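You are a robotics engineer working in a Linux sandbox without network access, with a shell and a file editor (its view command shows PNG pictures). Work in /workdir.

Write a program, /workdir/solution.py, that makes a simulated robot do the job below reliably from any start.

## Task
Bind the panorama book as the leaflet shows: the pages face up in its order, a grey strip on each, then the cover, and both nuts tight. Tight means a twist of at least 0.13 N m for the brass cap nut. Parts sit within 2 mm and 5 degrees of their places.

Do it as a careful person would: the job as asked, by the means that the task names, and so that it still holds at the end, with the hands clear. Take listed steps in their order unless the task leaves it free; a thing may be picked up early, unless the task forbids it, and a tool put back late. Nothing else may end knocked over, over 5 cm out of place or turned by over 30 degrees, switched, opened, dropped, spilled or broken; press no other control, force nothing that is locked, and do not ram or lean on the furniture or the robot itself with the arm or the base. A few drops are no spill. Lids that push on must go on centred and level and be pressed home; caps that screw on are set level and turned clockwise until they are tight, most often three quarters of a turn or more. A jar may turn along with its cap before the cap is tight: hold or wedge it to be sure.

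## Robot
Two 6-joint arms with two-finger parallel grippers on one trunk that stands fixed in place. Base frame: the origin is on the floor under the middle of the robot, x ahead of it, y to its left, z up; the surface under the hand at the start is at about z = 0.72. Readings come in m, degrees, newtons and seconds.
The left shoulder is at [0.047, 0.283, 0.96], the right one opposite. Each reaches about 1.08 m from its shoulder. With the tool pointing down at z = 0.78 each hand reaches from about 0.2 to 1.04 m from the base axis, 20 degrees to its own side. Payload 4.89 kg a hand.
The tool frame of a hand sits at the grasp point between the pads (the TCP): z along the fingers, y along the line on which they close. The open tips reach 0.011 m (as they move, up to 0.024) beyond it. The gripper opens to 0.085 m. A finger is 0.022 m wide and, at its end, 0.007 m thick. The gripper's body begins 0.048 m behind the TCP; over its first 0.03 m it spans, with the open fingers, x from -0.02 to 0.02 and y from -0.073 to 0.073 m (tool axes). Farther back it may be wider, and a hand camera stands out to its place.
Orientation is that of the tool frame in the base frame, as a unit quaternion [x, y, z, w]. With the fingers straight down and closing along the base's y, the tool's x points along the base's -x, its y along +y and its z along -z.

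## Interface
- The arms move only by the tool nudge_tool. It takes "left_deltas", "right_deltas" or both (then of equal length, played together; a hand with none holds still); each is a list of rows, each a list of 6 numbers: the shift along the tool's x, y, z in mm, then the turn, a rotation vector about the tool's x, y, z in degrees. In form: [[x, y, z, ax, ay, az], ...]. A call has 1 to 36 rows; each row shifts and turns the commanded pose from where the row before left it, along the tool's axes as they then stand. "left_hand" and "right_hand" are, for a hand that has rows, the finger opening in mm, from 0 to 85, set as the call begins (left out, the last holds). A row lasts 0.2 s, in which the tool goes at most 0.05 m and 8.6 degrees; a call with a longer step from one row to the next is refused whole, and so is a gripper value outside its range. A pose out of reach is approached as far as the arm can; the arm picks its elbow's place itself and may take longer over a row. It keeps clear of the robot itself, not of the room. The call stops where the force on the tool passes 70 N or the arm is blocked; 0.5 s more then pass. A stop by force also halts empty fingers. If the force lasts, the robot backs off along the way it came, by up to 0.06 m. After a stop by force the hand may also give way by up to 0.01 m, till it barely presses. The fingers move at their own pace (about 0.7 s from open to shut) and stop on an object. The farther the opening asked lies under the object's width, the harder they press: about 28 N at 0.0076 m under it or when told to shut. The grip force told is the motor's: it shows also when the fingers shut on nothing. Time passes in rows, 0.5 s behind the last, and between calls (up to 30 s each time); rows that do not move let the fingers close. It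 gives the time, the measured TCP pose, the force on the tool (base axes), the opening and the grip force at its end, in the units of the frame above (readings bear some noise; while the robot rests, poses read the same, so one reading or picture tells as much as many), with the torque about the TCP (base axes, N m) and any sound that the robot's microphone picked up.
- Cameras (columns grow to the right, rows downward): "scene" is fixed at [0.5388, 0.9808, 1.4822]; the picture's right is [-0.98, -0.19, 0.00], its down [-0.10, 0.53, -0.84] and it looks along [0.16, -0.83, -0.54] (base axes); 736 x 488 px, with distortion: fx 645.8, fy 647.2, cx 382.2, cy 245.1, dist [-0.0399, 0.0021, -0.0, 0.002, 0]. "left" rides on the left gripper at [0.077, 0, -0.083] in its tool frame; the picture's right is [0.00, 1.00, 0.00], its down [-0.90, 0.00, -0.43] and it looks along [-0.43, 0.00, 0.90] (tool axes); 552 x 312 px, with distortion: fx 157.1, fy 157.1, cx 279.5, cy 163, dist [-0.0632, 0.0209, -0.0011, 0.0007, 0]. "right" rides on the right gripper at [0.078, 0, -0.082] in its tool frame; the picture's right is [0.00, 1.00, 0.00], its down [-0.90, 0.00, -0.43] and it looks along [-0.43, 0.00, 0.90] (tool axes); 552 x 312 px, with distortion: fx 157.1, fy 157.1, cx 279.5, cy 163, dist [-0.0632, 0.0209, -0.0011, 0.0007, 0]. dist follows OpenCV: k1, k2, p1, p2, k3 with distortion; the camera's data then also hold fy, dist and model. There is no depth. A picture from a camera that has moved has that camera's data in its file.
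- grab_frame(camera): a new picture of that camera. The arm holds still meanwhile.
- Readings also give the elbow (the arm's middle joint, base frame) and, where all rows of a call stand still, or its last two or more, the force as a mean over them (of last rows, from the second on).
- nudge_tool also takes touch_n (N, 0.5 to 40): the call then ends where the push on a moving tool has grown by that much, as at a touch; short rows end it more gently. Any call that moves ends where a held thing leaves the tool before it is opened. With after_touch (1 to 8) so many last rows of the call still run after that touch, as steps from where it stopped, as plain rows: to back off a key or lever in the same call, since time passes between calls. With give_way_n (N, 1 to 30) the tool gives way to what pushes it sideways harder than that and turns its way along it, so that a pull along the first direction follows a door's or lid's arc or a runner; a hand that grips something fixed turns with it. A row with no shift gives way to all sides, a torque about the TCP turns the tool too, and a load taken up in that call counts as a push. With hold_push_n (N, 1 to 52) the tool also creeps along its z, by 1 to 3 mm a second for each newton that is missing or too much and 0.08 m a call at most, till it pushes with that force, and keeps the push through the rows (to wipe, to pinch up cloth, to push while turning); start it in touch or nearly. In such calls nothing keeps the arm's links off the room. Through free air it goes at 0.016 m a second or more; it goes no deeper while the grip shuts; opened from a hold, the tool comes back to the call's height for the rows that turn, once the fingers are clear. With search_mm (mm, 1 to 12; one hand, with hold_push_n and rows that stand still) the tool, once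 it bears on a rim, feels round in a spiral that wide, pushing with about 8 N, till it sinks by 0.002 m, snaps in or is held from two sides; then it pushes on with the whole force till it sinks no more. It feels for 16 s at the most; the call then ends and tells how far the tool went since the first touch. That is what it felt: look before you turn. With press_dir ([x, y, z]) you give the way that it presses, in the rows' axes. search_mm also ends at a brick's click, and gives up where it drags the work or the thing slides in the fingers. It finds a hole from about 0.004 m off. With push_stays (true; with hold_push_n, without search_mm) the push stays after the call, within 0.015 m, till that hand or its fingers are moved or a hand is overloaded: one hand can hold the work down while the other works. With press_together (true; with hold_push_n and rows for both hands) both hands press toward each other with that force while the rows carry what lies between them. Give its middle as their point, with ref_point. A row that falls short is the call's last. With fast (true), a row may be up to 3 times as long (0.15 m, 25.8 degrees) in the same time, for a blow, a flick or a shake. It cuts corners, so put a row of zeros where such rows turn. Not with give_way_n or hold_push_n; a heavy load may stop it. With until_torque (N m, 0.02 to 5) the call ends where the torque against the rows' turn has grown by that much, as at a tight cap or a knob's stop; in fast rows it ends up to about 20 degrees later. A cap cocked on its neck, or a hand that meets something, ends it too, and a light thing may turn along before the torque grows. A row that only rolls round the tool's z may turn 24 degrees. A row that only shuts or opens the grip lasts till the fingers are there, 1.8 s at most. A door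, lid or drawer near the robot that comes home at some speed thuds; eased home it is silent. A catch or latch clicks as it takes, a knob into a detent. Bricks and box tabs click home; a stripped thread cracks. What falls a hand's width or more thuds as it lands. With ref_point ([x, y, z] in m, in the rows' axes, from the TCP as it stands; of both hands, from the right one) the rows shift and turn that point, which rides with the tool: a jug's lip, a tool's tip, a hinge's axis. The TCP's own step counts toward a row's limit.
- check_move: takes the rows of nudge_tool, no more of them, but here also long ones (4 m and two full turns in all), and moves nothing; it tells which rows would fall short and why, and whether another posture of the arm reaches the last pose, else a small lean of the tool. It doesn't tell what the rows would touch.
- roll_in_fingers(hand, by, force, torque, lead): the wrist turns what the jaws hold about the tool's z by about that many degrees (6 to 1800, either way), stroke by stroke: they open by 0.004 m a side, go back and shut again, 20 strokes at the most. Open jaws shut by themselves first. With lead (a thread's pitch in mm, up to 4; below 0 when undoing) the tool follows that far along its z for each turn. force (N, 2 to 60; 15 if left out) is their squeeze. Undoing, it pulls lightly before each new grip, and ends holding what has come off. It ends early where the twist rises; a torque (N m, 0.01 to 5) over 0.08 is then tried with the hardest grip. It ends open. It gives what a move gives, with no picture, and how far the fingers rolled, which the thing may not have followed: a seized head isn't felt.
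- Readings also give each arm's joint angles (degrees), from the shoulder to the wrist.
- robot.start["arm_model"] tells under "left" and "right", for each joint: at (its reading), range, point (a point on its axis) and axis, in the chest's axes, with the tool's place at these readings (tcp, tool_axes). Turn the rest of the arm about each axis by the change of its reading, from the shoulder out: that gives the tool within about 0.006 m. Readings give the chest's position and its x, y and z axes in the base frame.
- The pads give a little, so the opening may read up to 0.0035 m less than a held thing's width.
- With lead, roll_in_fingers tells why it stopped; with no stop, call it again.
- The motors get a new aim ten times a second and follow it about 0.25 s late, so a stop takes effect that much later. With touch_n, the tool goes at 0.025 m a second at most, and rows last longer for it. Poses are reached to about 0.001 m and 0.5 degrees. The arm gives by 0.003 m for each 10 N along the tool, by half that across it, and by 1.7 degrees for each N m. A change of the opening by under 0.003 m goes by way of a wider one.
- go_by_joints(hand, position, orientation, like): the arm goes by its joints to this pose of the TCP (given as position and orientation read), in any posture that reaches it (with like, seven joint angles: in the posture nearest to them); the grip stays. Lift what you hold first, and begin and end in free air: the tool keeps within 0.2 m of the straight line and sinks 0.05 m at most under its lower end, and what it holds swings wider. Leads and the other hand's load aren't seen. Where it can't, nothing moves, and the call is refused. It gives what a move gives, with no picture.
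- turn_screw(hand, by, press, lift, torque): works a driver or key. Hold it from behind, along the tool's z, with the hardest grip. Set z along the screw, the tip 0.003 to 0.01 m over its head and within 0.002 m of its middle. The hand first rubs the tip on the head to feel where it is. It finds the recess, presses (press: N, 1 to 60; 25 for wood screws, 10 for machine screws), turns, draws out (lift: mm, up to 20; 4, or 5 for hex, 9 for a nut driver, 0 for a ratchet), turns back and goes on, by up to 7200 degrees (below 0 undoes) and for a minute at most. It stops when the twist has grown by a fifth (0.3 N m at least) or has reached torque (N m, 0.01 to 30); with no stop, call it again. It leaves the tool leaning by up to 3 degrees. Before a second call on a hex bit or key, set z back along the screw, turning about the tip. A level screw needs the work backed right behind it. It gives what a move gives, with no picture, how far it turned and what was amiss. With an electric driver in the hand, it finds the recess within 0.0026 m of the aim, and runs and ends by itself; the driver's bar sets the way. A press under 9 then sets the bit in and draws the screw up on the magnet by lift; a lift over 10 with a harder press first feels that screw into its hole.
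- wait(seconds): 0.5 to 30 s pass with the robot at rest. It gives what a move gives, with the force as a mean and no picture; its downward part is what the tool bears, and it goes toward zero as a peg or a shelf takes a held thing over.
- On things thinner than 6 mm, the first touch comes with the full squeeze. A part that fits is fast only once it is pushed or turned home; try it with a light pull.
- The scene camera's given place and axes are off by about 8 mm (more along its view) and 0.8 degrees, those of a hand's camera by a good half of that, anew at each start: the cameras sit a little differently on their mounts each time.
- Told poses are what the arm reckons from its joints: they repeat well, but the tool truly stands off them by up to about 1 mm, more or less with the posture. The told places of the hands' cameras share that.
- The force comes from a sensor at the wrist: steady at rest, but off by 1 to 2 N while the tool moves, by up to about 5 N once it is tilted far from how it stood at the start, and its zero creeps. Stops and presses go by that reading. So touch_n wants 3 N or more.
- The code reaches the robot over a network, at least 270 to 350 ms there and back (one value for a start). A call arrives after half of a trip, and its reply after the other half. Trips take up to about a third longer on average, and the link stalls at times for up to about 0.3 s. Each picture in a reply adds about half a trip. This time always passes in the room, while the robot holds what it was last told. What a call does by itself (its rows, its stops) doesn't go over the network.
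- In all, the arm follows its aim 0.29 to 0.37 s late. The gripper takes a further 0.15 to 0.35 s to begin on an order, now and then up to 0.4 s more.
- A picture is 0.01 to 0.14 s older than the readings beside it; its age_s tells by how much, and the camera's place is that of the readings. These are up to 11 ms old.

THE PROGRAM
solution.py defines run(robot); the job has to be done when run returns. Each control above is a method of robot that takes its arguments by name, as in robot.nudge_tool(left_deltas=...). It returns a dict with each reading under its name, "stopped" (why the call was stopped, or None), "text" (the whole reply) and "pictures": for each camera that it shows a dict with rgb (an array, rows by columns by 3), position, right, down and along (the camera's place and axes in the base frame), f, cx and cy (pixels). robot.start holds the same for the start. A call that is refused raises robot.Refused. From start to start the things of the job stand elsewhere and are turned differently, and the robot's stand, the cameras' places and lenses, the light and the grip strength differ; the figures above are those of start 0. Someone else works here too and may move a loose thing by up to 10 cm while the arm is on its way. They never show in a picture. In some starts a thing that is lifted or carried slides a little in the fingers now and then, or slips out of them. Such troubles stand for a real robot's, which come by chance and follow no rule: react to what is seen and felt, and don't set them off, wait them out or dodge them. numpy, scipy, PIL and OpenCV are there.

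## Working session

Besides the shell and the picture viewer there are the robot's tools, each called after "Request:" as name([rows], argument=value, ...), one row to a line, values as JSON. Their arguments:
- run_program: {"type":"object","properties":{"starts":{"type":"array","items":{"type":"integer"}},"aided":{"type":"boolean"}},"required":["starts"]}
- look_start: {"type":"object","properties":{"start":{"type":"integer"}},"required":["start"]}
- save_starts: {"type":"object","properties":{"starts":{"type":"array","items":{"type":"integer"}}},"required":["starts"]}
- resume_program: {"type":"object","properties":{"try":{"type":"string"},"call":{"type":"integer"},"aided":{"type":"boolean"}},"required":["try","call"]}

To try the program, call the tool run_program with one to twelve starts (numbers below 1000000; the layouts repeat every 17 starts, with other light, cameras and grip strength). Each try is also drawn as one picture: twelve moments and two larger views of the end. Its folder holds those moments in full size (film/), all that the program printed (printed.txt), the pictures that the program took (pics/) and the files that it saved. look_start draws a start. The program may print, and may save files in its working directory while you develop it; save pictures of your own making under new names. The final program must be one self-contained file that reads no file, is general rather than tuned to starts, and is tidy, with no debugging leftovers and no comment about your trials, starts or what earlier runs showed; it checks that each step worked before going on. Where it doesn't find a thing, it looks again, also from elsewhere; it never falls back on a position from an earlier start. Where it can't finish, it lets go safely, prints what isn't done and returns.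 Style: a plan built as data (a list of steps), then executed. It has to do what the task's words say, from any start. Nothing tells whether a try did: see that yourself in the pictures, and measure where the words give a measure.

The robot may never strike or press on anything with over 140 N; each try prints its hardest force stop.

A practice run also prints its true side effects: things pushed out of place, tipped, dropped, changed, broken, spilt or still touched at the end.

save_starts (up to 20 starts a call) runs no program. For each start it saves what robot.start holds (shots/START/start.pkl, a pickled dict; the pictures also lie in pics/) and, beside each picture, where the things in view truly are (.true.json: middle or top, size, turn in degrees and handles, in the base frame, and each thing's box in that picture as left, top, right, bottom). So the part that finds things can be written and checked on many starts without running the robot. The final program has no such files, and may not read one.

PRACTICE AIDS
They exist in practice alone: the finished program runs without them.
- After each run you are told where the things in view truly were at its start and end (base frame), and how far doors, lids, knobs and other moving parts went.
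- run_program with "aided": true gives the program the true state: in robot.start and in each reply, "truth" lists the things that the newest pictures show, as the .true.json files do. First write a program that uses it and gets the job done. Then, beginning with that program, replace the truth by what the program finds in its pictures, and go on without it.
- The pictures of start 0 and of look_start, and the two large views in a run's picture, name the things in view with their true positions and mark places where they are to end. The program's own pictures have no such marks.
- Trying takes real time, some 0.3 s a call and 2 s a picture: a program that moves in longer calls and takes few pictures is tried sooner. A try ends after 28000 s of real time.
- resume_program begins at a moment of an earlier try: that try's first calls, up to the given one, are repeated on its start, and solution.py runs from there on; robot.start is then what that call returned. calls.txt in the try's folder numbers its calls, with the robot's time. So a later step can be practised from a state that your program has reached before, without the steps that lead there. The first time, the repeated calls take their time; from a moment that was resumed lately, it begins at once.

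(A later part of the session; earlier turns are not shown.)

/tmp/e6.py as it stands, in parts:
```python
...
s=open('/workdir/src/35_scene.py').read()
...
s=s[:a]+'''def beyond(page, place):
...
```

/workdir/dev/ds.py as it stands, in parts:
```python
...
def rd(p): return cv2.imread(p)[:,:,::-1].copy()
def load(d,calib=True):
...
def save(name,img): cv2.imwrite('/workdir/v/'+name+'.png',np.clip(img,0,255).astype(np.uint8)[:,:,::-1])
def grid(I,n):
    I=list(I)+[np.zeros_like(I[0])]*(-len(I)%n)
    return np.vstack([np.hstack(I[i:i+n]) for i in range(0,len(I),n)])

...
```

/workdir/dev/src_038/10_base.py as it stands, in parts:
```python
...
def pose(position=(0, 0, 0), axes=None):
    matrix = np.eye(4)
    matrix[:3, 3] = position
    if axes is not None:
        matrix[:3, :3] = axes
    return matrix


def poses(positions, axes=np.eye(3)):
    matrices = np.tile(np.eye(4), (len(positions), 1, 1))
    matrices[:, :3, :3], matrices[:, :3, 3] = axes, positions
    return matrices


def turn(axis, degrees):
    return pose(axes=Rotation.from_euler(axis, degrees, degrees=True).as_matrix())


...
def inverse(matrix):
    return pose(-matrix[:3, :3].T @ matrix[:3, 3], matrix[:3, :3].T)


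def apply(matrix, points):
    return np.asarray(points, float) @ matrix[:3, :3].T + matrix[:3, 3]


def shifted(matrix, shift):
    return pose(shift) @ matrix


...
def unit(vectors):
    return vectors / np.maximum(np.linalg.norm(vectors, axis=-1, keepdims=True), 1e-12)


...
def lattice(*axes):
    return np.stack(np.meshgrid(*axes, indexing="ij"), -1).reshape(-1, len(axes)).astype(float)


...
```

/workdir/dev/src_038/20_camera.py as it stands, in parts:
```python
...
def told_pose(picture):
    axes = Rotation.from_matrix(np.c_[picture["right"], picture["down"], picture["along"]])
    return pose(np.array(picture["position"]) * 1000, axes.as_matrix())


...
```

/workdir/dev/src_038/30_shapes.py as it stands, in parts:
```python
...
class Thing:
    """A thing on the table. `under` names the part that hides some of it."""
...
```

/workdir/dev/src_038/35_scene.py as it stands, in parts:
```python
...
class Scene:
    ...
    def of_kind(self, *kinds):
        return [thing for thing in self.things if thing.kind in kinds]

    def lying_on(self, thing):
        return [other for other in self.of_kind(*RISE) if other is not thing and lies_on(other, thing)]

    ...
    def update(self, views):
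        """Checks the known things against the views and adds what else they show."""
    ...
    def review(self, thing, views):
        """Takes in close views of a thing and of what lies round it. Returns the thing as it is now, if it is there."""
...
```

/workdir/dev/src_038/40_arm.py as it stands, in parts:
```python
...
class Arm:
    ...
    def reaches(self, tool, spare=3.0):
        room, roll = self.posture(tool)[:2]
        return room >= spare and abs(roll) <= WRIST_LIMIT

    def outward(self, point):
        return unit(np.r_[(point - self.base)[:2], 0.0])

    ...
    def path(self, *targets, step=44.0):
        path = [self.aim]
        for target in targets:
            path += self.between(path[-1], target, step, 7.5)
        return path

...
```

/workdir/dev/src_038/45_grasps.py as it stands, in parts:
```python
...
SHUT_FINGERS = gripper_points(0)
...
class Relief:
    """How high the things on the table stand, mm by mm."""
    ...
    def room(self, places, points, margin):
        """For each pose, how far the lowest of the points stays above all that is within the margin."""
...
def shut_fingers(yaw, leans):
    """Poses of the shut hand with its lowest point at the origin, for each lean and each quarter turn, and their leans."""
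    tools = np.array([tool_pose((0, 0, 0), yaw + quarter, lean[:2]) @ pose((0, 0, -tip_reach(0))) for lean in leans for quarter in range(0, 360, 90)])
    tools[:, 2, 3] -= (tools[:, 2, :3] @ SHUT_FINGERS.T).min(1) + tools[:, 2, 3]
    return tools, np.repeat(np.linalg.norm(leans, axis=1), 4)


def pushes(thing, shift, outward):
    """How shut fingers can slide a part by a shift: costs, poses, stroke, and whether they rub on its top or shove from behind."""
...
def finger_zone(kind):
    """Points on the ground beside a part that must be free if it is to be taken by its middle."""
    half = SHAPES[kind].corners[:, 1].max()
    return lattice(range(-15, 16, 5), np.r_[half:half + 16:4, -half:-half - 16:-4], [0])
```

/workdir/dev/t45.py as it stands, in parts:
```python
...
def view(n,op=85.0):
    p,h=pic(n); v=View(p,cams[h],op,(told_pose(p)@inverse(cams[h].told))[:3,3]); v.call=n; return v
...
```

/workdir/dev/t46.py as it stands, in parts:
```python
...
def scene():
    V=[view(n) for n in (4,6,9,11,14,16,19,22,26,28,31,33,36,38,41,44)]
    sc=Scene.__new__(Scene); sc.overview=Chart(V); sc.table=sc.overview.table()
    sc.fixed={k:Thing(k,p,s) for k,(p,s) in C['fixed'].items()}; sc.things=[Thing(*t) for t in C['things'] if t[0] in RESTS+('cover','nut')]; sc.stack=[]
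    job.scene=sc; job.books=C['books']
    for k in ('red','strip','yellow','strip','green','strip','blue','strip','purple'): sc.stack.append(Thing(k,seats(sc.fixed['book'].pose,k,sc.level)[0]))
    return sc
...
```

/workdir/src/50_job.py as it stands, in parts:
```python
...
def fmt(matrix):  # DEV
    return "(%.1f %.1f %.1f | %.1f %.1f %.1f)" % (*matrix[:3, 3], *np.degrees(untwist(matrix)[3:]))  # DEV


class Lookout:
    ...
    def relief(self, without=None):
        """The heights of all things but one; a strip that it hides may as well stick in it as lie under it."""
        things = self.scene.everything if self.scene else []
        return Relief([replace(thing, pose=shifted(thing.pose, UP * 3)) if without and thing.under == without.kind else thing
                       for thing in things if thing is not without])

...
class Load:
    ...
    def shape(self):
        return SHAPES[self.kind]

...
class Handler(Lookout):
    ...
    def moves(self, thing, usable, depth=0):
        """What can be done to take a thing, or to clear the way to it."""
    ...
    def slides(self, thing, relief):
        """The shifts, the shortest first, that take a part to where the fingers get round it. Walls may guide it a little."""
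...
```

```bash
cd /workdir/dev; cat > t47.py <<'E'
from t46 import *
sc=scene(); t=Thing('strip',pose((796.4,-57.7,720))@turn('z',89.6),0.73); sc.things.append(t)
for o in sc.things: print(o.kind,fmt(o.pose))
rel=job.relief(t)
S=list(job.slides(t,rel)); print(len(S),[s.round()[:2].tolist() for s in S])
print(rel.maps[0][770-400:820-400,800-50].round()-720)
print(rel.maps[0][770-400:820-400,800-125].round()-720)
print(rel.maps[0][796-400,800-220:800+140:5].round()-720)
flat=t.pose; keel=t.shape.sole*(1,1-3/8,1)
for L in range(-155,156,15):
    shift=np.array([0,L,0.]); end=shifted(flat,shift); way=poses(np.linspace(5*unit(shift),shift,max(2,abs(L)//5)))@t.pose
    print(L,rel.room(way,keel,0).min().round(1),[rel.room(spot,finger_zone('strip'),2).round(1) for spot in end@poses(lattice((0,-40,40,-55,55),[0],[0]))])
E
time python3 t47.py
```

```text
cover (622.8 -262.6 736.2 | -0.3 0.8 -65.5)
nut (899.7 -1.3 720.0 | 0.0 0.0 0.0)
nut (929.6 51.2 720.0 | 0.0 0.0 0.0)
rest (736.9 198.9 720.0 | 0.0 0.0 94.9)
short rest (703.8 -52.1 720.0 | 0.0 0.0 0.8)
rest (731.0 -282.2 720.0 | 0.0 0.0 89.5)
strip (796.4 -57.7 720.0 | 0.0 0.0 89.6)
4 [[-4.0, 95.0], [1.0, 95.0], [-5.0, 110.0], [1.0, 110.0]]
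[ 8.  8.  8.  8.  8.  8.  8.  8.  8.  8.  0.  0.  0.  0.  0.  0.  0.  0.  0.  0.  0.  0.  0.  0.  0.  0.  0.  0.  0.  0.  0.  0.  0.  0. 20. 20. 20. 20. 20. 20. 20. 47. 47. 47. 47. 47. 47.
 47. 47. 47.]
[ 8.  8.  8.  8.  8.  8.  8.  8.  8.  8.  8.  0.  0.  0.  0.  0.  0.  0.  0.  0.  0.  0.  0.  0.  0.  0.  0.  0.  0.  0.  0.  0.  0.  0. 30. 30. 30. 30. 30. 30. 30. 30. 30. 30. 30. 30. 30.
 30. 30. 30.]
[8. 8. 8. 0. 0. 0. 0. 0. 0. 0. 0. 0. 0. 0. 0. 0. 0. 0. 0. 0. 0. 0. 0. 0. 0. 0. 0. 0. 0. 0. 0. 0. 0. 0. 0. 0. 0. 0. 0. 0. 0. 0. 0. 0. 0. 0. 0. 0. 0. 0. 0. 0. 0. 0. 0. 0. 0. 0. 0. 0. 0. 0. 0.
 0. 0. 0. 0. 0. 0. 0. 8. 8.]
-155 -17.0 [np.float32(-17.0), np.float32(-8.0), np.float32(-8.0), np.float32(-8.0), np.float32(-8.0)]
-140 -17.0 [np.float32(-8.0), np.float32(-17.0), np.float32(-8.0), np.float32(-8.0), np.float32(-29.6)]
-125 -17.0 [np.float32(-8.0), np.float32(-17.0), np.float32(-29.6), np.float32(-17.0), np.float32(-47.1)]
-110 -17.0 [np.float32(-8.0), np.float32(-17.0), np.float32(-47.1), np.float32(-17.0), np.float32(-47.1)]
-95 -8.0 [np.float32(-8.0), np.float32(-8.0), np.float32(-47.1), np.float32(-17.0), np.float32(-47.1)]
-80 0.0 [np.float32(-29.6), np.float32(-8.0), np.float32(-47.1), np.float32(-8.0), np.float32(-47.1)]
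-65 0.0 [np.float32(-47.1), np.float32(-8.0), np.float32(-47.1), np.float32(-8.0), np.float32(-47.1)]
-50 0.0 [np.float32(-47.1), np.float32(-29.6), np.float32(-47.1), np.float32(-8.0), np.float32(-47.1)]
-35 0.0 [np.float32(-47.1), np.float32(-47.1), np.float32(-47.1), np.float32(-29.6), np.float32(-47.1)]
-20 0.0 [np.float32(-47.1), np.float32(-47.1), np.float32(-47.1), np.float32(-47.1), np.float32(-47.1)]
-5 0.0 [np.float32(-47.1), np.float32(-47.1), np.float32(-47.1), np.float32(-47.1), np.float32(-47.1)]
10 0.0 [np.float32(-47.1), np.float32(-47.1), np.float32(-47.1), np.float32(-47.1), np.float32(-47.1)]
25 0.0 [np.float32(-47.1), np.float32(-47.1), np.float32(-47.1), np.float32(-47.1), np.float32(-47.1)]
40 0.0 [np.float32(-47.1), np.float32(-47.1), np.float32(-47.1), np.float32(-47.1), np.float32(-47.1)]
55 0.0 [np.float32(-47.1), np.float32(-47.1), np.float32(-47.1), np.float32(-47.1), np.float32(-8.0)]
70 0.0 [np.float32(-47.1), np.float32(-47.1), np.float32(-8.0), np.float32(-47.1), np.float32(-8.0)]
85 0.0 [np.float32(-47.1), np.float32(-47.1), np.float32(-8.0), np.float32(-47.1), np.float32(0.0)]
100 0.0 [np.float32(-29.6), np.float32(-47.1), np.float32(0.0), np.float32(-47.1), np.float32(0.0)]
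115 0.0 [np.float32(-8.0), np.float32(-47.1), np.float32(0.0), np.float32(-47.1), np.float32(-8.0)]
130 -8.0 [np.float32(-8.0), np.float32(-47.1), np.float32(-8.0), np.float32(-47.1), np.float32(-17.0)]
145 -17.0 [np.float32(0.0), np.float32(-29.6), np.float32(-17.0), np.float32(-47.1), np.float32(-17.0)]
real	0m2.815s
user	0m2.809s
sys	0m0.155s
```

```bash
cd /workdir/dev; cat > t48.py <<'E'
from t46 import *
sc=scene(); t=Thing('strip',pose((796.4,-57.7,720))@turn('z',89.6),0.73); sc.things.append(t)
rel=job.relief(t); S=list(job.slides(t,rel)); itself=Relief([t])
for arm in job.arms:
  for shift in S[:2]:
    R=[]
    for costs,tools,stroke,rubs in pushes(t,shift,arm.outward(t.centre)):
        ways=poses(np.linspace(0*stroke,stroke,16))@tools[:,None]; room=rel.room(ways,SHUT_FINGERS,0).min(1); me=itself.room(tools,SHUT_FINGERS,2)
        k=np.argmax(room+100*(rubs or me>-1)); R.append((rubs,round(float(room[k]),1),fmt(tools[k]@pose((0,0,24))),k,arm.reaches(tools[k],6)))
    print(arm.side,shift)
    for r in sorted(R,key=lambda r:-r[1])[:5]: print('  ',r)
# free search
for yaw in (0,90):
  for lean in (0,8,16,24,32,40):
    row=[]
    for x in range(786,800):
        tools,_=shut_fingers(yaw,[np.radians(lean)*np.array([0,-1,0.])]); T=shifted(tools[:1],(x,-138,720))
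        ways=poses(np.linspace((0,0,0),(0,97,0),16))@T[:,None]; row.append(round(float(rel.room(ways,SHUT_FINGERS,0).min()),0))
    print(yaw,lean,tools[0][:3,2].round(2),row)
E
time python3 t48.py
```

```text
right [-4.31 94.9   0.  ]
   (True, 3.5, '(796.4 -57.7 728.1 | -110.6 111.3 -10.6)', np.int64(12), np.True_)
   (True, 3.5, '(796.5 -37.7 729.5 | -105.1 105.8 -13.6)', np.int64(16), np.True_)
   (True, 2.5, '(792.5 -37.7 726.6 | -116.0 116.8 -7.4)', np.int64(8), np.True_)
   (True, 2.0, '(796.7 -17.7 730.8 | -99.5 100.2 -16.4)', np.int64(20), np.True_)
   (True, 1.7, '(796.3 -77.7 728.1 | -110.6 111.3 -10.6)', np.int64(12), np.True_)
right [ 0.66 95.    0.  ]
   (True, 3.5, '(792.4 -57.7 728.8 | -166.4 0.6 -31.7)', np.int64(13), np.True_)
   (True, 3.5, '(792.5 -37.7 728.8 | -166.4 0.6 -31.7)', np.int64(13), np.True_)
   (True, 3.5, '(792.7 -17.7 728.8 | -166.4 0.6 -31.7)', np.int64(13), np.True_)
   (True, 3.4, '(792.3 -77.7 731.9 | -154.5 0.5 -50.4)', np.int64(21), np.True_)
   (True, 2.3, '(792.1 -97.7 728.8 | -166.4 0.6 -31.7)', np.int64(13), np.True_)
left [-4.31 94.9   0.  ]
   (True, 2.6, '(796.1 -97.7 729.9 | -117.6 118.4 -46.8)', np.int64(16), np.True_)
   (True, 2.6, '(792.7 -17.7 729.9 | -117.6 118.4 -46.8)', np.int64(16), np.True_)
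   (True, 1.8, '(792.5 -37.7 728.4 | -120.7 121.5 -35.6)', np.int64(12), np.True_)
   (True, 1.1, '(792.4 -57.7 728.4 | -120.7 121.5 -35.6)', np.int64(12), np.True_)
   (True, 1.1, '(792.3 -77.7 728.4 | -120.7 121.5 -35.6)', np.int64(12), np.True_)
left [ 0.66 95.    0.  ]
   (True, 3.5, '(792.4 -57.7 729.9 | -117.6 118.4 -46.8)', np.int64(16), np.True_)
   (True, 3.5, '(792.3 -77.7 729.9 | -117.6 118.4 -46.8)', np.int64(16), np.True_)
   (True, 3.5, '(792.5 -37.7 729.9 | -117.6 118.4 -46.8)', np.int64(16), np.True_)
   (True, 3.5, '(792.1 -97.7 730.5 | 158.3 -0.6 38.2)', np.int64(17), np.True_)
   (True, 3.5, '(792.7 -17.7 729.9 | -117.6 118.4 -46.8)', np.int64(16), np.True_)
0 0 [ 0.  0. -1.] [-8.0, -8.0, -8.0, -8.0, -8.0, -8.0, -8.0, -30.0, -30.0, -30.0, -30.0, -30.0, -30.0, -30.0]
0 8 [ 0.14  0.   -0.99] [-8.0, -8.0, -8.0, -8.0, -8.0, -8.0, -4.0, -27.0, -27.0, -27.0, -27.0, -27.0, -27.0, -27.0]
0 16 [ 0.28  0.   -0.96] [-8.0, -8.0, -8.0, -8.0, -8.0, -8.0, -4.0, -24.0, -24.0, -24.0, -24.0, -24.0, -24.0, -25.0]
0 24 [ 0.41  0.   -0.91] [-8.0, -8.0, -8.0, -8.0, -8.0, -4.0, -4.0, -1.0, -21.0, -21.0, -21.0, -21.0, -21.0, -23.0]
0 32 [ 0.53  0.   -0.85] [-8.0, -8.0, -8.0, -8.0, -5.0, -5.0, -1.0, -1.0, -1.0, -18.0, -18.0, -18.0, -18.0, -21.0]
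0 40 [ 0.64  0.   -0.77] [-8.0, -8.0, -8.0, -5.0, -5.0, -5.0, -2.0, -2.0, -2.0, -0.0, -15.0, -15.0, -15.0, -15.0]
90 0 [ 0.  0. -1.] [-8.0, -8.0, -8.0, -8.0, -13.0, -25.0, -25.0, -25.0, -25.0, -26.0, -26.0, -30.0, -30.0, -35.0]
90 8 [ 0.14  0.   -0.99] [-8.0, -8.0, -4.0, -4.0, -4.0, -4.0, -4.0, -10.0, -22.0, -22.0, -23.0, -28.0, -28.0, -28.0]
90 16 [ 0.28  0.   -0.96] [-8.0, -8.0, -5.0, -5.0, -1.0, -1.0, -1.0, -1.0, -1.0, -7.0, -17.0, -26.0, -26.0, -26.0]
90 24 [ 0.41  0.   -0.91] [-8.0, -8.0, -5.0, -5.0, -2.0, -2.0, -2.0, -2.0, 0.0, 0.0, 0.0, -24.0, -24.0, -24.0]
90 32 [ 0.53  0.   -0.85] [-8.0, -5.0, -5.0, -5.0, -5.0, -5.0, -5.0, -5.0, -5.0, -0.0, -0.0, 0.0, -22.0, -22.0]
90 40 [ 0.64  0.   -0.77] [-8.0, -8.0, -8.0, -8.0, -8.0, -8.0, -8.0, -8.0, -8.0, -2.0, -2.0, -2.0, -20.0, -20.0]
real	0m2.895s
user	0m2.895s
sys	0m0.186s
```

```bash
cd /workdir/dev; cat > t49.py <<'E'
from t46 import *
sc=scene(); t=Thing('strip',pose((796.4,-57.7,720))@turn('z',89.6),0.73); sc.things.append(t)
def rep(t):
    print([(o.kind,fmt(o.pose),round(o.score,2)) for o in sc.things]); print(' slides',[s.round()[:2].tolist() for s in job.slides(t,job.relief(t))], 'on',sc.lying_on(t))
    for m in job.moves(t,job.way_in): print('  ',round(m.cost,1),m.arm.side,m.grasp is not None,m.rubs,m.shift,fmt(m.tool))
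rep(t)
sc.update([view(n) for n in (659,661,663,665,667,669,671,673,676,678,680,682,684,686,688,690)]); t=sc.of_kind('strip')[0]; rep(t)
t=sc.review(t,[view(694),view(696)]); rep(t)
sc=scene()
sc.update([view(n) for n in (601,603,605,607,609,611,613,615,618,620,622,624,626,628,631,633)]); t=sc.of_kind('strip')[0]
t=sc.review(t,[view(636),view(638)]); rep(t); t=sc.review(t,[view(649),view(651)]); t=sc.review(t,[view(653),view(655)]); rep(t)
pickle.dump([(o.kind,o.pose,o.score) for o in sc.things],open('cache/s108b.pkl','wb'))
E
time python3 t49.py
```

```text
[('cover', '(622.8 -262.6 736.2 | -0.3 0.8 -65.5)', np.float64(1.22)), ('nut', '(899.7 -1.3 720.0 | 0.0 0.0 0.0)', np.float64(0.95)), ('nut', '(929.6 51.2 720.0 | 0.0 0.0 0.0)', np.float64(0.94)), ('rest', '(736.9 198.9 720.0 | 0.0 0.0 94.9)', np.float64(0.79)), ('short rest', '(703.8 -52.1 720.0 | 0.0 0.0 0.8)', np.float64(0.65)), ('rest', '(731.0 -282.2 720.0 | 0.0 0.0 89.5)', np.float64(0.44)), ('strip', '(796.4 -57.7 720.0 | 0.0 0.0 89.6)', 0.73)]
 slides [[-4.0, 95.0], [1.0, 95.0], [-5.0, 110.0], [1.0, 110.0]] on []
   16.7 right False False [ 0.68 97.    0.  ] (784.4 -143.3 746.4 | -105.1 105.8 -13.6)
   16.9 left False False [  0.71 101.     0.  ] (786.1 -141.6 744.9 | -113.7 114.5 -24.3)
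   14.0 right False False None (796.4 -57.7 721.8 | -126.8 127.7 0.0)
[('cover', '(622.8 -262.6 736.2 | -0.3 0.8 -65.5)', np.float64(1.22)), ('strip', '(796.4 -59.5 720.0 | 0.0 0.0 89.6)', np.float64(0.58)), ('nut', '(899.7 -1.3 720.0 | 0.0 0.0 0.0)', np.float64(0.95)), ('nut', '(929.6 51.2 720.0 | 0.0 0.0 0.0)', np.float64(0.94)), ('rest', '(736.9 198.9 720.0 | 0.0 0.0 94.9)', np.float64(0.79)), ('rest', '(731.0 -282.2 720.0 | 0.0 0.0 89.5)', np.float64(0.44)), ('short rest', '(712.4 -72.0 720.0 | 0.0 0.0 -0.6)', np.float64(1.11))]
 slides [[-3.0, 65.0], [0.0, 65.0], [1.0, 80.0], [1.0, 95.0], [1.0, 110.0]] on []
   14.0 right False False None (796.4 -59.5 721.8 | -126.9 127.7 0.0)
[('cover', '(622.8 -262.6 736.2 | -0.3 0.8 -65.5)', np.float64(1.22)), ('nut', '(899.7 -1.3 720.0 | 0.0 0.0 0.0)', np.float64(0.95)), ('nut', '(772.1 139.5 720.0 | 0.0 0.0 0.0)', np.float64(0.4)), ('nut', '(929.6 51.2 720.0 | 0.0 0.0 0.0)', np.float64(0.94)), ('short rest', '(712.4 -72.0 720.0 | 0.0 0.0 -0.6)', np.float64(1.11)), ('rest', '(736.9 198.9 720.0 | 0.0 0.0 94.9)', np.float64(0.79)), ('rest', '(731.0 -282.2 720.0 | 0.0 0.0 89.5)', np.float64(0.44)), ('strip', '(795.9 -57.4 720.0 | 0.0 0.0 89.8)', np.float64(0.66))]
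 slides [[0.0, 65.0], [0.0, 80.0], [0.0, 95.0], [0.0, 110.0]] on []
[('cover', '(622.8 -262.6 736.2 | -0.3 0.8 -65.5)', np.float64(1.22)), ('nut', '(899.7 -1.3 720.0 | 0.0 0.0 0.0)', np.float64(0.95)), ('nut', '(849.2 147.1 720.0 | 0.0 0.0 0.0)', np.float64(0.41)), ('nut', '(811.8 143.4 720.0 | 0.0 0.0 0.0)', np.float64(0.4)), ('nut', '(929.6 51.2 720.0 | 0.0 0.0 0.0)', np.float64(0.94)), ('short rest', '(703.8 -52.1 720.0 | 0.0 0.0 0.8)', np.float64(0.65)), ('rest', '(736.9 198.9 720.0 | 0.0 0.0 94.9)', np.float64(0.79)), ('rest', '(731.0 -282.2 720.0 | 0.0 0.0 89.5)', np.float64(0.44)), ('strip', '(779.9 -54.7 725.0 | 40.0 40.6 83.6)', np.float64(0.46))]
 slides [[20.0, 77.0], [5.0, -80.0], [4.0, 95.0], [5.0, 110.0]] on []
   13.7 right False False [  4.84 -81.86   0.  ] (786.0 25.7 750.9 | 177.4 0.6 -24.9)
   41.5 right True False None (781.3 -64.6 753.1 | 127.6 -126.7 0.2)
   25.1 left False True [  6.95 151.84   0.  ] (780.2 -54.7 754.3 | -127.7 126.9 0.0)
   42.6 left True False None (781.3 -64.6 753.1 | 127.6 -126.7 0.2)
[('cover', '(622.8 -262.6 736.2 | -0.3 0.8 -65.5)', np.float64(1.22)), ('nut', '(899.7 -1.3 720.0 | 0.0 0.0 0.0)', np.float64(0.95)), ('nut', '(834.3 145.4 720.0 | 0.0 0.0 0.0)', np.float64(0.42)), ('nut', '(816.9 144.0 720.0 | 0.0 0.0 0.0)', np.float64(0.38)), ('nut', '(929.6 51.2 720.0 | 0.0 0.0 0.0)', np.float64(0.94)), ('short rest', '(712.7 -70.6 720.0 | 0.0 0.0 -0.8)', np.float64(1.07)), ('rest', '(736.9 198.9 720.0 | 0.0 0.0 94.9)', np.float64(0.79)), ('rest', '(731.0 -282.2 720.0 | 0.0 0.0 89.5)', np.float64(0.44)), ('strip', '(796.4 -57.7 720.0 | 0.0 0.0 89.6)', np.float64(0.73))]
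 slides [[0.0, 65.0], [1.0, 80.0], [1.0, 95.0], [1.0, 110.0]] on []
real	0m32.624s
user	0m32.967s
sys	0m0.496s
```

```bash
cd /workdir; for d in $(ls -d runs/*_start{6,23,40,57,74,91} 2>/dev/null); do echo "== $d $(tail -1 $d/printed.txt | cut -c1-100)"; grep -nE "^(pick|drag) strip [a-z]+ .*\((7[789][0-9]|80[0-9])\.|^  dragged|^pick (red|yellow|green|blue|purple|cover)" $d/printed.txt | cut -c1-170 | tail -14; done 2>/dev/null | tail -70
```

```text
== runs/005_start6 GO [0.55 0.5  1.02] left p [0.5496, 0.4994, 1.0202] q [0.0, 1.0, 0.001, 0.003] F [0.1, -0.1, 0.3] M 
== runs/007_start23  real 126 cpu 1
== runs/013_start6  real 823 cpu 93
== runs/019_start40  real 1274 cpu 129
== runs/027_start57  real 1088 cpu 141
== runs/030_start57  real 1173 cpu 107
== runs/033_start57  real 160 cpu 16
== runs/034_start57  real 116 cpu 10
== runs/036_start74  real 2622 cpu 201
== runs/037_start91  real 2265 cpu 157
```

View /workdir/runs/038_start111/film.png

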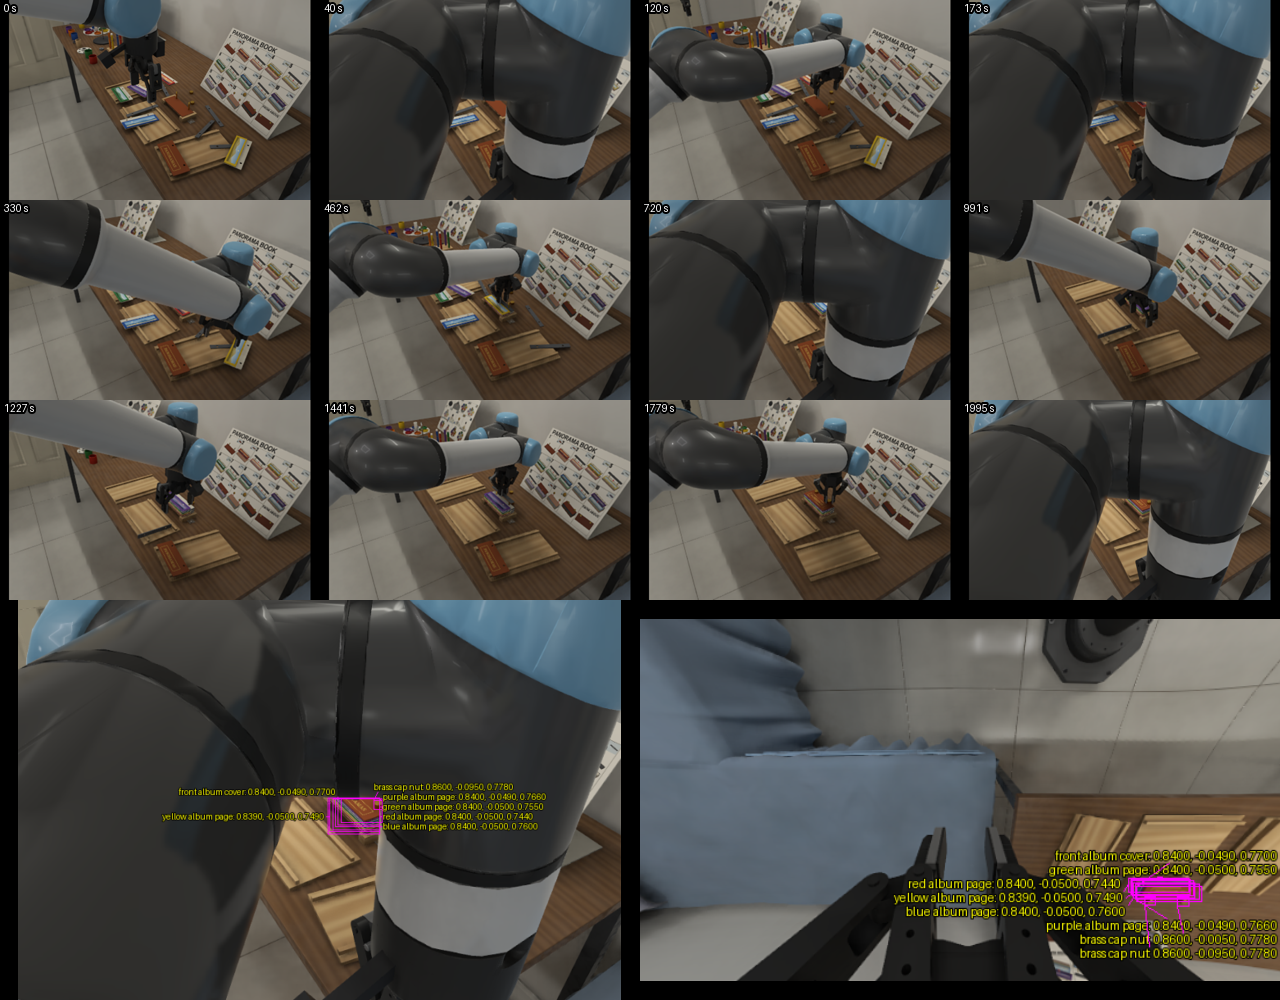

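```bash
cd /workdir; for d in runs/036_start74 runs/037_start91; do echo "== $d"; grep -nE "pick |drag |dragged|TROUBLE|  touch (True|False)" $d/printed.txt | cut -c1-190 | head -40; done
```

```text
== runs/036_start74
== runs/037_start91
```

```bash
cd /workdir/dev; python3 - <<'E'
from ds import *
import json
I=[]
for s,c in ((102,(840,-50)),(107,(890,-200)),(111,(840,-50))):
    d='/workdir/runs/038_start%d/pics/'%s
    fs=sorted(glob.glob(d+'*.png'),key=lambda f:int(os.path.basename(f).split('_')[0])); fs=fs[int(len(fs)*0.85):]
    best=[]
    for f in fs:
        j=json.load(open(f[:-4]+'.json')); P=told_pose(j)
        for sg in (-1,1):
            pt=np.array([c[0]+20,c[1]+sg*70,755.]); ray=P[:3,3]-pt; q=apply(inverse(P),pt); px=np.array([j['cx'],j['cy']])+j['f']*q[:2]/q[2]
            if q[2]>0 and 40<px[0]<510 and 30<px[1]<185: best.append((sg*ray[1]/np.linalg.norm(ray)**2,f,px))
        pt=np.array([c[0]+28,c[1],755.]); ray=P[:3,3]-pt; q=apply(inverse(P),pt); px=np.array([j['cx'],j['cy']])+j['f']*q[:2]/q[2]
        if q[2]>0 and 40<px[0]<510 and 30<px[1]<185: best.append((ray[0]/np.linalg.norm(ray)**2,f,px))
    best.sort(key=lambda b:-b[0])
    for v,f,px in best[:3]:
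        im=cv2.getRectSubPix(rd(f),(86,86),tuple(map(float,px))); im=cv2.resize(im,None,fx=5,fy=5,interpolation=cv2.INTER_CUBIC); im=(255*(im/255.)**0.7).astype(np.uint8)
        cv2.putText(im,'%d %s'%(s,os.path.basename(f)),(4,18),0,0.6,(0,255,255),2); I.append(im)
save('b',grid(I,3))
E
```

```text
(no output)
```

View /workdir/v/b.png

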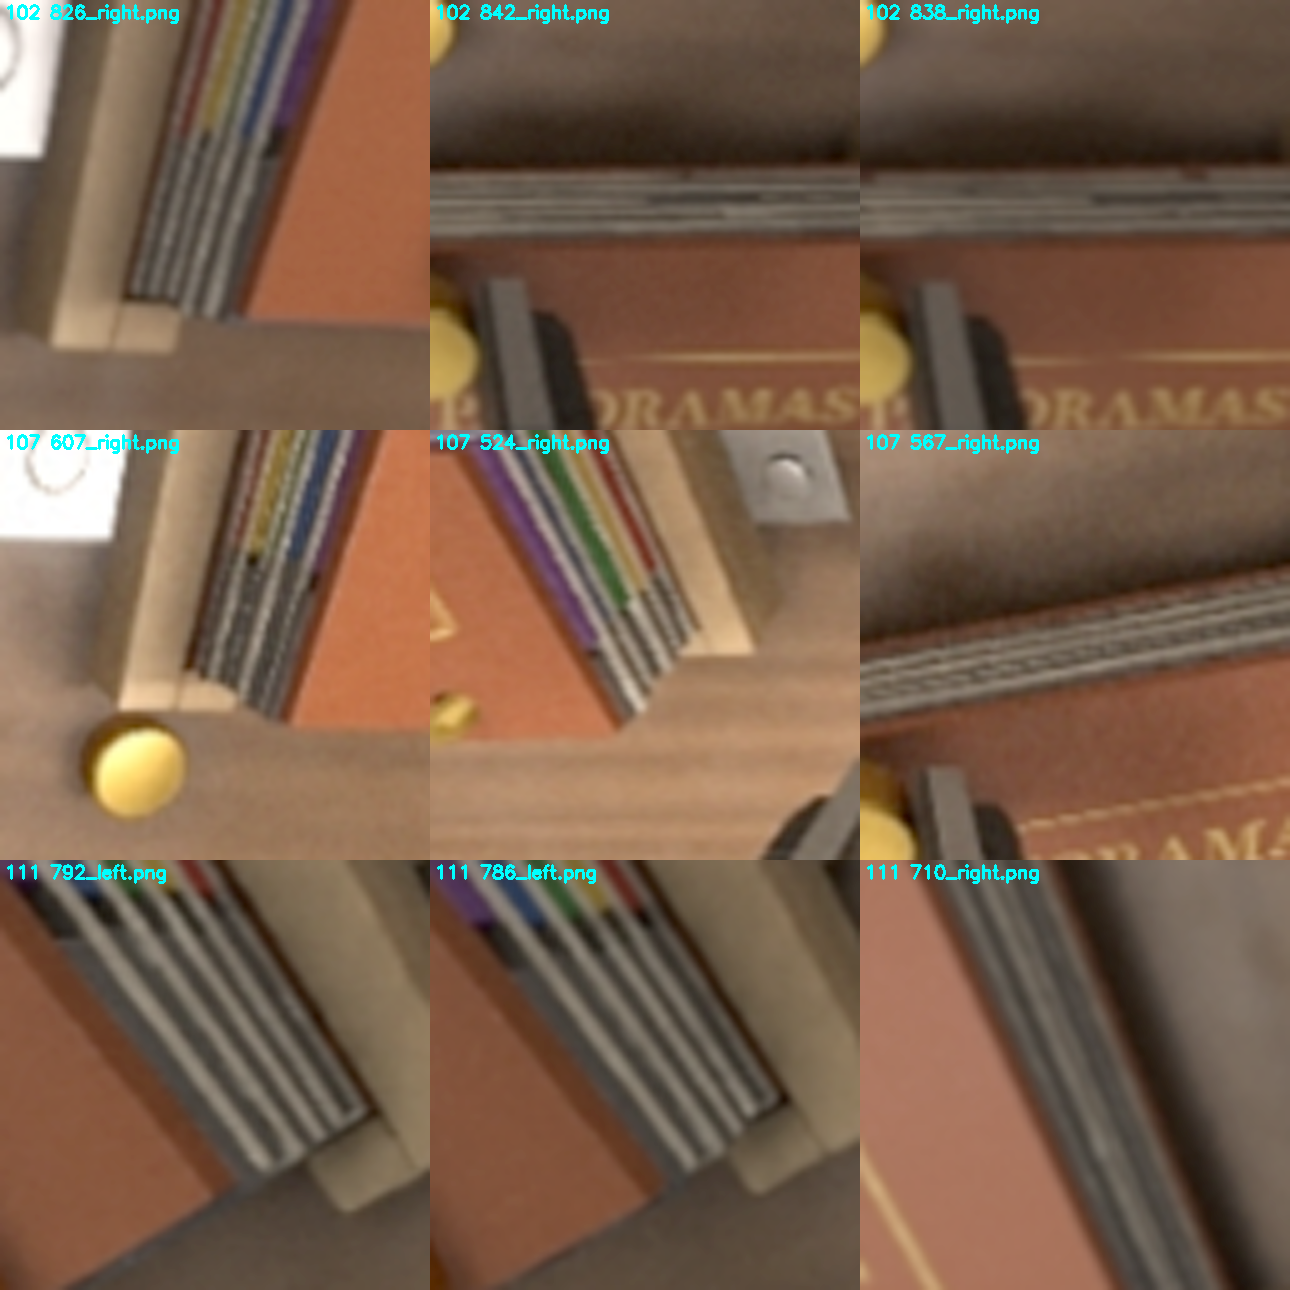

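```bash
cd /workdir; cat dev/lg.sh; ls runs/037_start91; for d in runs/030_start57 runs/036_start74 runs/037_start91; do echo "== $d"; cat $d/log.txt 2>/dev/null | grep -nE "pick |drag |dragged|TROUBLE|  touch (True|False)"  | cut -c1-190 | head -44; done; cat dev/rec.py
```

```text
#!/bin/bash
# lg.sh RUN [from to]: brief or full log
d=$(ls -d /workdir/runs/$1* | head -1)
if [ -z "$2" ]; then grep -E 'TROUBLE|drag |put down|pick |Stop|bound|Error|search|survey' $d/out.txt | sed -E 's/\| [-0-9. ]+\)/)/g; s/\.[0-9]+//g' | cut -c1-${W:-105}
else awk -F'[][]' -v a=$2 -v b=$3 '$2>=a && $2<=b' $d/out.txt | cut -c1-${W:-190}; fi
calls.txt
ck.pkl
film
film.png
out.txt
pics
printed.txt
rec.pkl
solution.py
== runs/030_start57
== runs/036_start74
== runs/037_start91

# ---- DEV ----
import pickle as _pk, time as _tm, sys as _sys, traceback as _tb
np.set_printoptions(precision=2,suppress=True,linewidth=200,legacy='1.25')
class Rec:
    def __init__(s,r):
        s._r=r; s.start=r.start; s.Refused=r.Refused; s.log=[('start',{},s._strip(r.start),'')]; s.tag=''; s.truth={}; s._note(r.start)
    def _note(s,r):
        for t in r.get('truth') or []: s.truth[(t['name'],tuple(t['centre']))]=t
    def _strip(s,r):
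        r=dict(r); r['pictures']={c:{k:v for k,v in p.items() if k!='rgb'} for c,p in (r.get('pictures') or {}).items()}; return r
    def __getattr__(s,n):
        f=getattr(s._r,n)
        def g(**k):
            r=f(**k); s._note(r); s.log.append((n,k,s._strip(r),s.tag)); return r
        return g
_CK={}
def checkpoint(job,step):
    sc=job.scene; n=len(job.robot.log)-1; print('== step',*step.values())
    if sc is None: return
    T=lambda L:[(t.kind,t.pose,t.score,(),t.under) for t in L]
    _CK[n]=_pk.dumps(dict(step=step,index=next((i for i,p in enumerate(PLAN) if p is step),None),
        arms={a.side:({k:(vars(v) if k=='load' and v else v) for k,v in vars(a).items() if k not in('robot','camera','reading')},{k:v for k,v in vars(a.camera).items() if k!='rays'}) for a in job.arms},
        nuts={k:sc.stack.index(v) for k,v in job.nuts.items()}, job={k:v for k,v in vars(job).items() if k not in('robot','arms','scene','nuts')}, stack=T(sc.stack),
        things=T(sc.things),fixed={k:(t.kind,t.pose,t.score) for k,t in sc.fixed.items()},origin=sc.overview.origin,table=np.minimum(sc.table,255).astype(np.uint8)))
def restore(robot,ck):
    job=Binder.__new__(Binder); job.robot=robot; job.failures=[]; job.surveys=1; vars(job).update({k:v for k,v in ck['job'].items() if k!='level'}); job.arms=[]
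    for side,(av,cv) in ck['arms'].items():
        a=Arm.__new__(Arm); a.load=None; vars(a).update(av); a.robot=robot; a.reading=robot.start
        if a.load: a.load=Load(**a.load)
        a.camera=Camera(dict(position=(0,0,0),right=(1,0,0),down=(0,1,0),along=(0,0,1),f=cv['focal'][0],fy=cv['focal'][1],cx=cv['centre'][0],cy=cv['centre'][1],dist=cv['dist'],rgb=np.zeros(cv['shape'])),np.eye(4)); vars(a.camera).update(cv); job.arms.append(a)
    sc=job.scene=Scene.__new__(Scene); sc.stack=[Thing(*t) for t in ck['stack']]; sc.things=[Thing(*t) for t in ck['things']]; sc.fixed={k:Thing(*t) for k,t in ck['fixed'].items()}
    job.nuts={k:sc.stack[v] for k,v in ck.get('nuts',{}).items()}
    sc.overview=Chart.__new__(Chart); sc.overview.origin=ck['origin']; sc.table=ck['table'].astype(np.float32)
    return job
_run=run
def run(robot):
    rec=Rec(robot); out=_sys.stdout; f=open('out.txt','w'); t0=_tm.time(); c0=_tm.process_time()
    class W:
        def write(s,t): f.write(t if t=='\n' or t==' ' or not s.nl else '[%d] '%(len(rec.log)-1)+t); s.nl=t.endswith('\n')
        def flush(s): pass
        nl=True
    _sys.stdout=W()
    try: _run(rec)
    except SystemExit: pass
    except Exception: f.write(_tb.format_exc())
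    finally:
        _sys.stdout=out; f.close(); _pk.dump(rec.log,open('rec.pkl','wb')); _pk.dump(_CK,open('ck.pkl','wb'))
        print(open('out.txt').read()[-150:],'real %.0f cpu %.0f'%(_tm.time()-t0,_tm.process_time()-c0))
```

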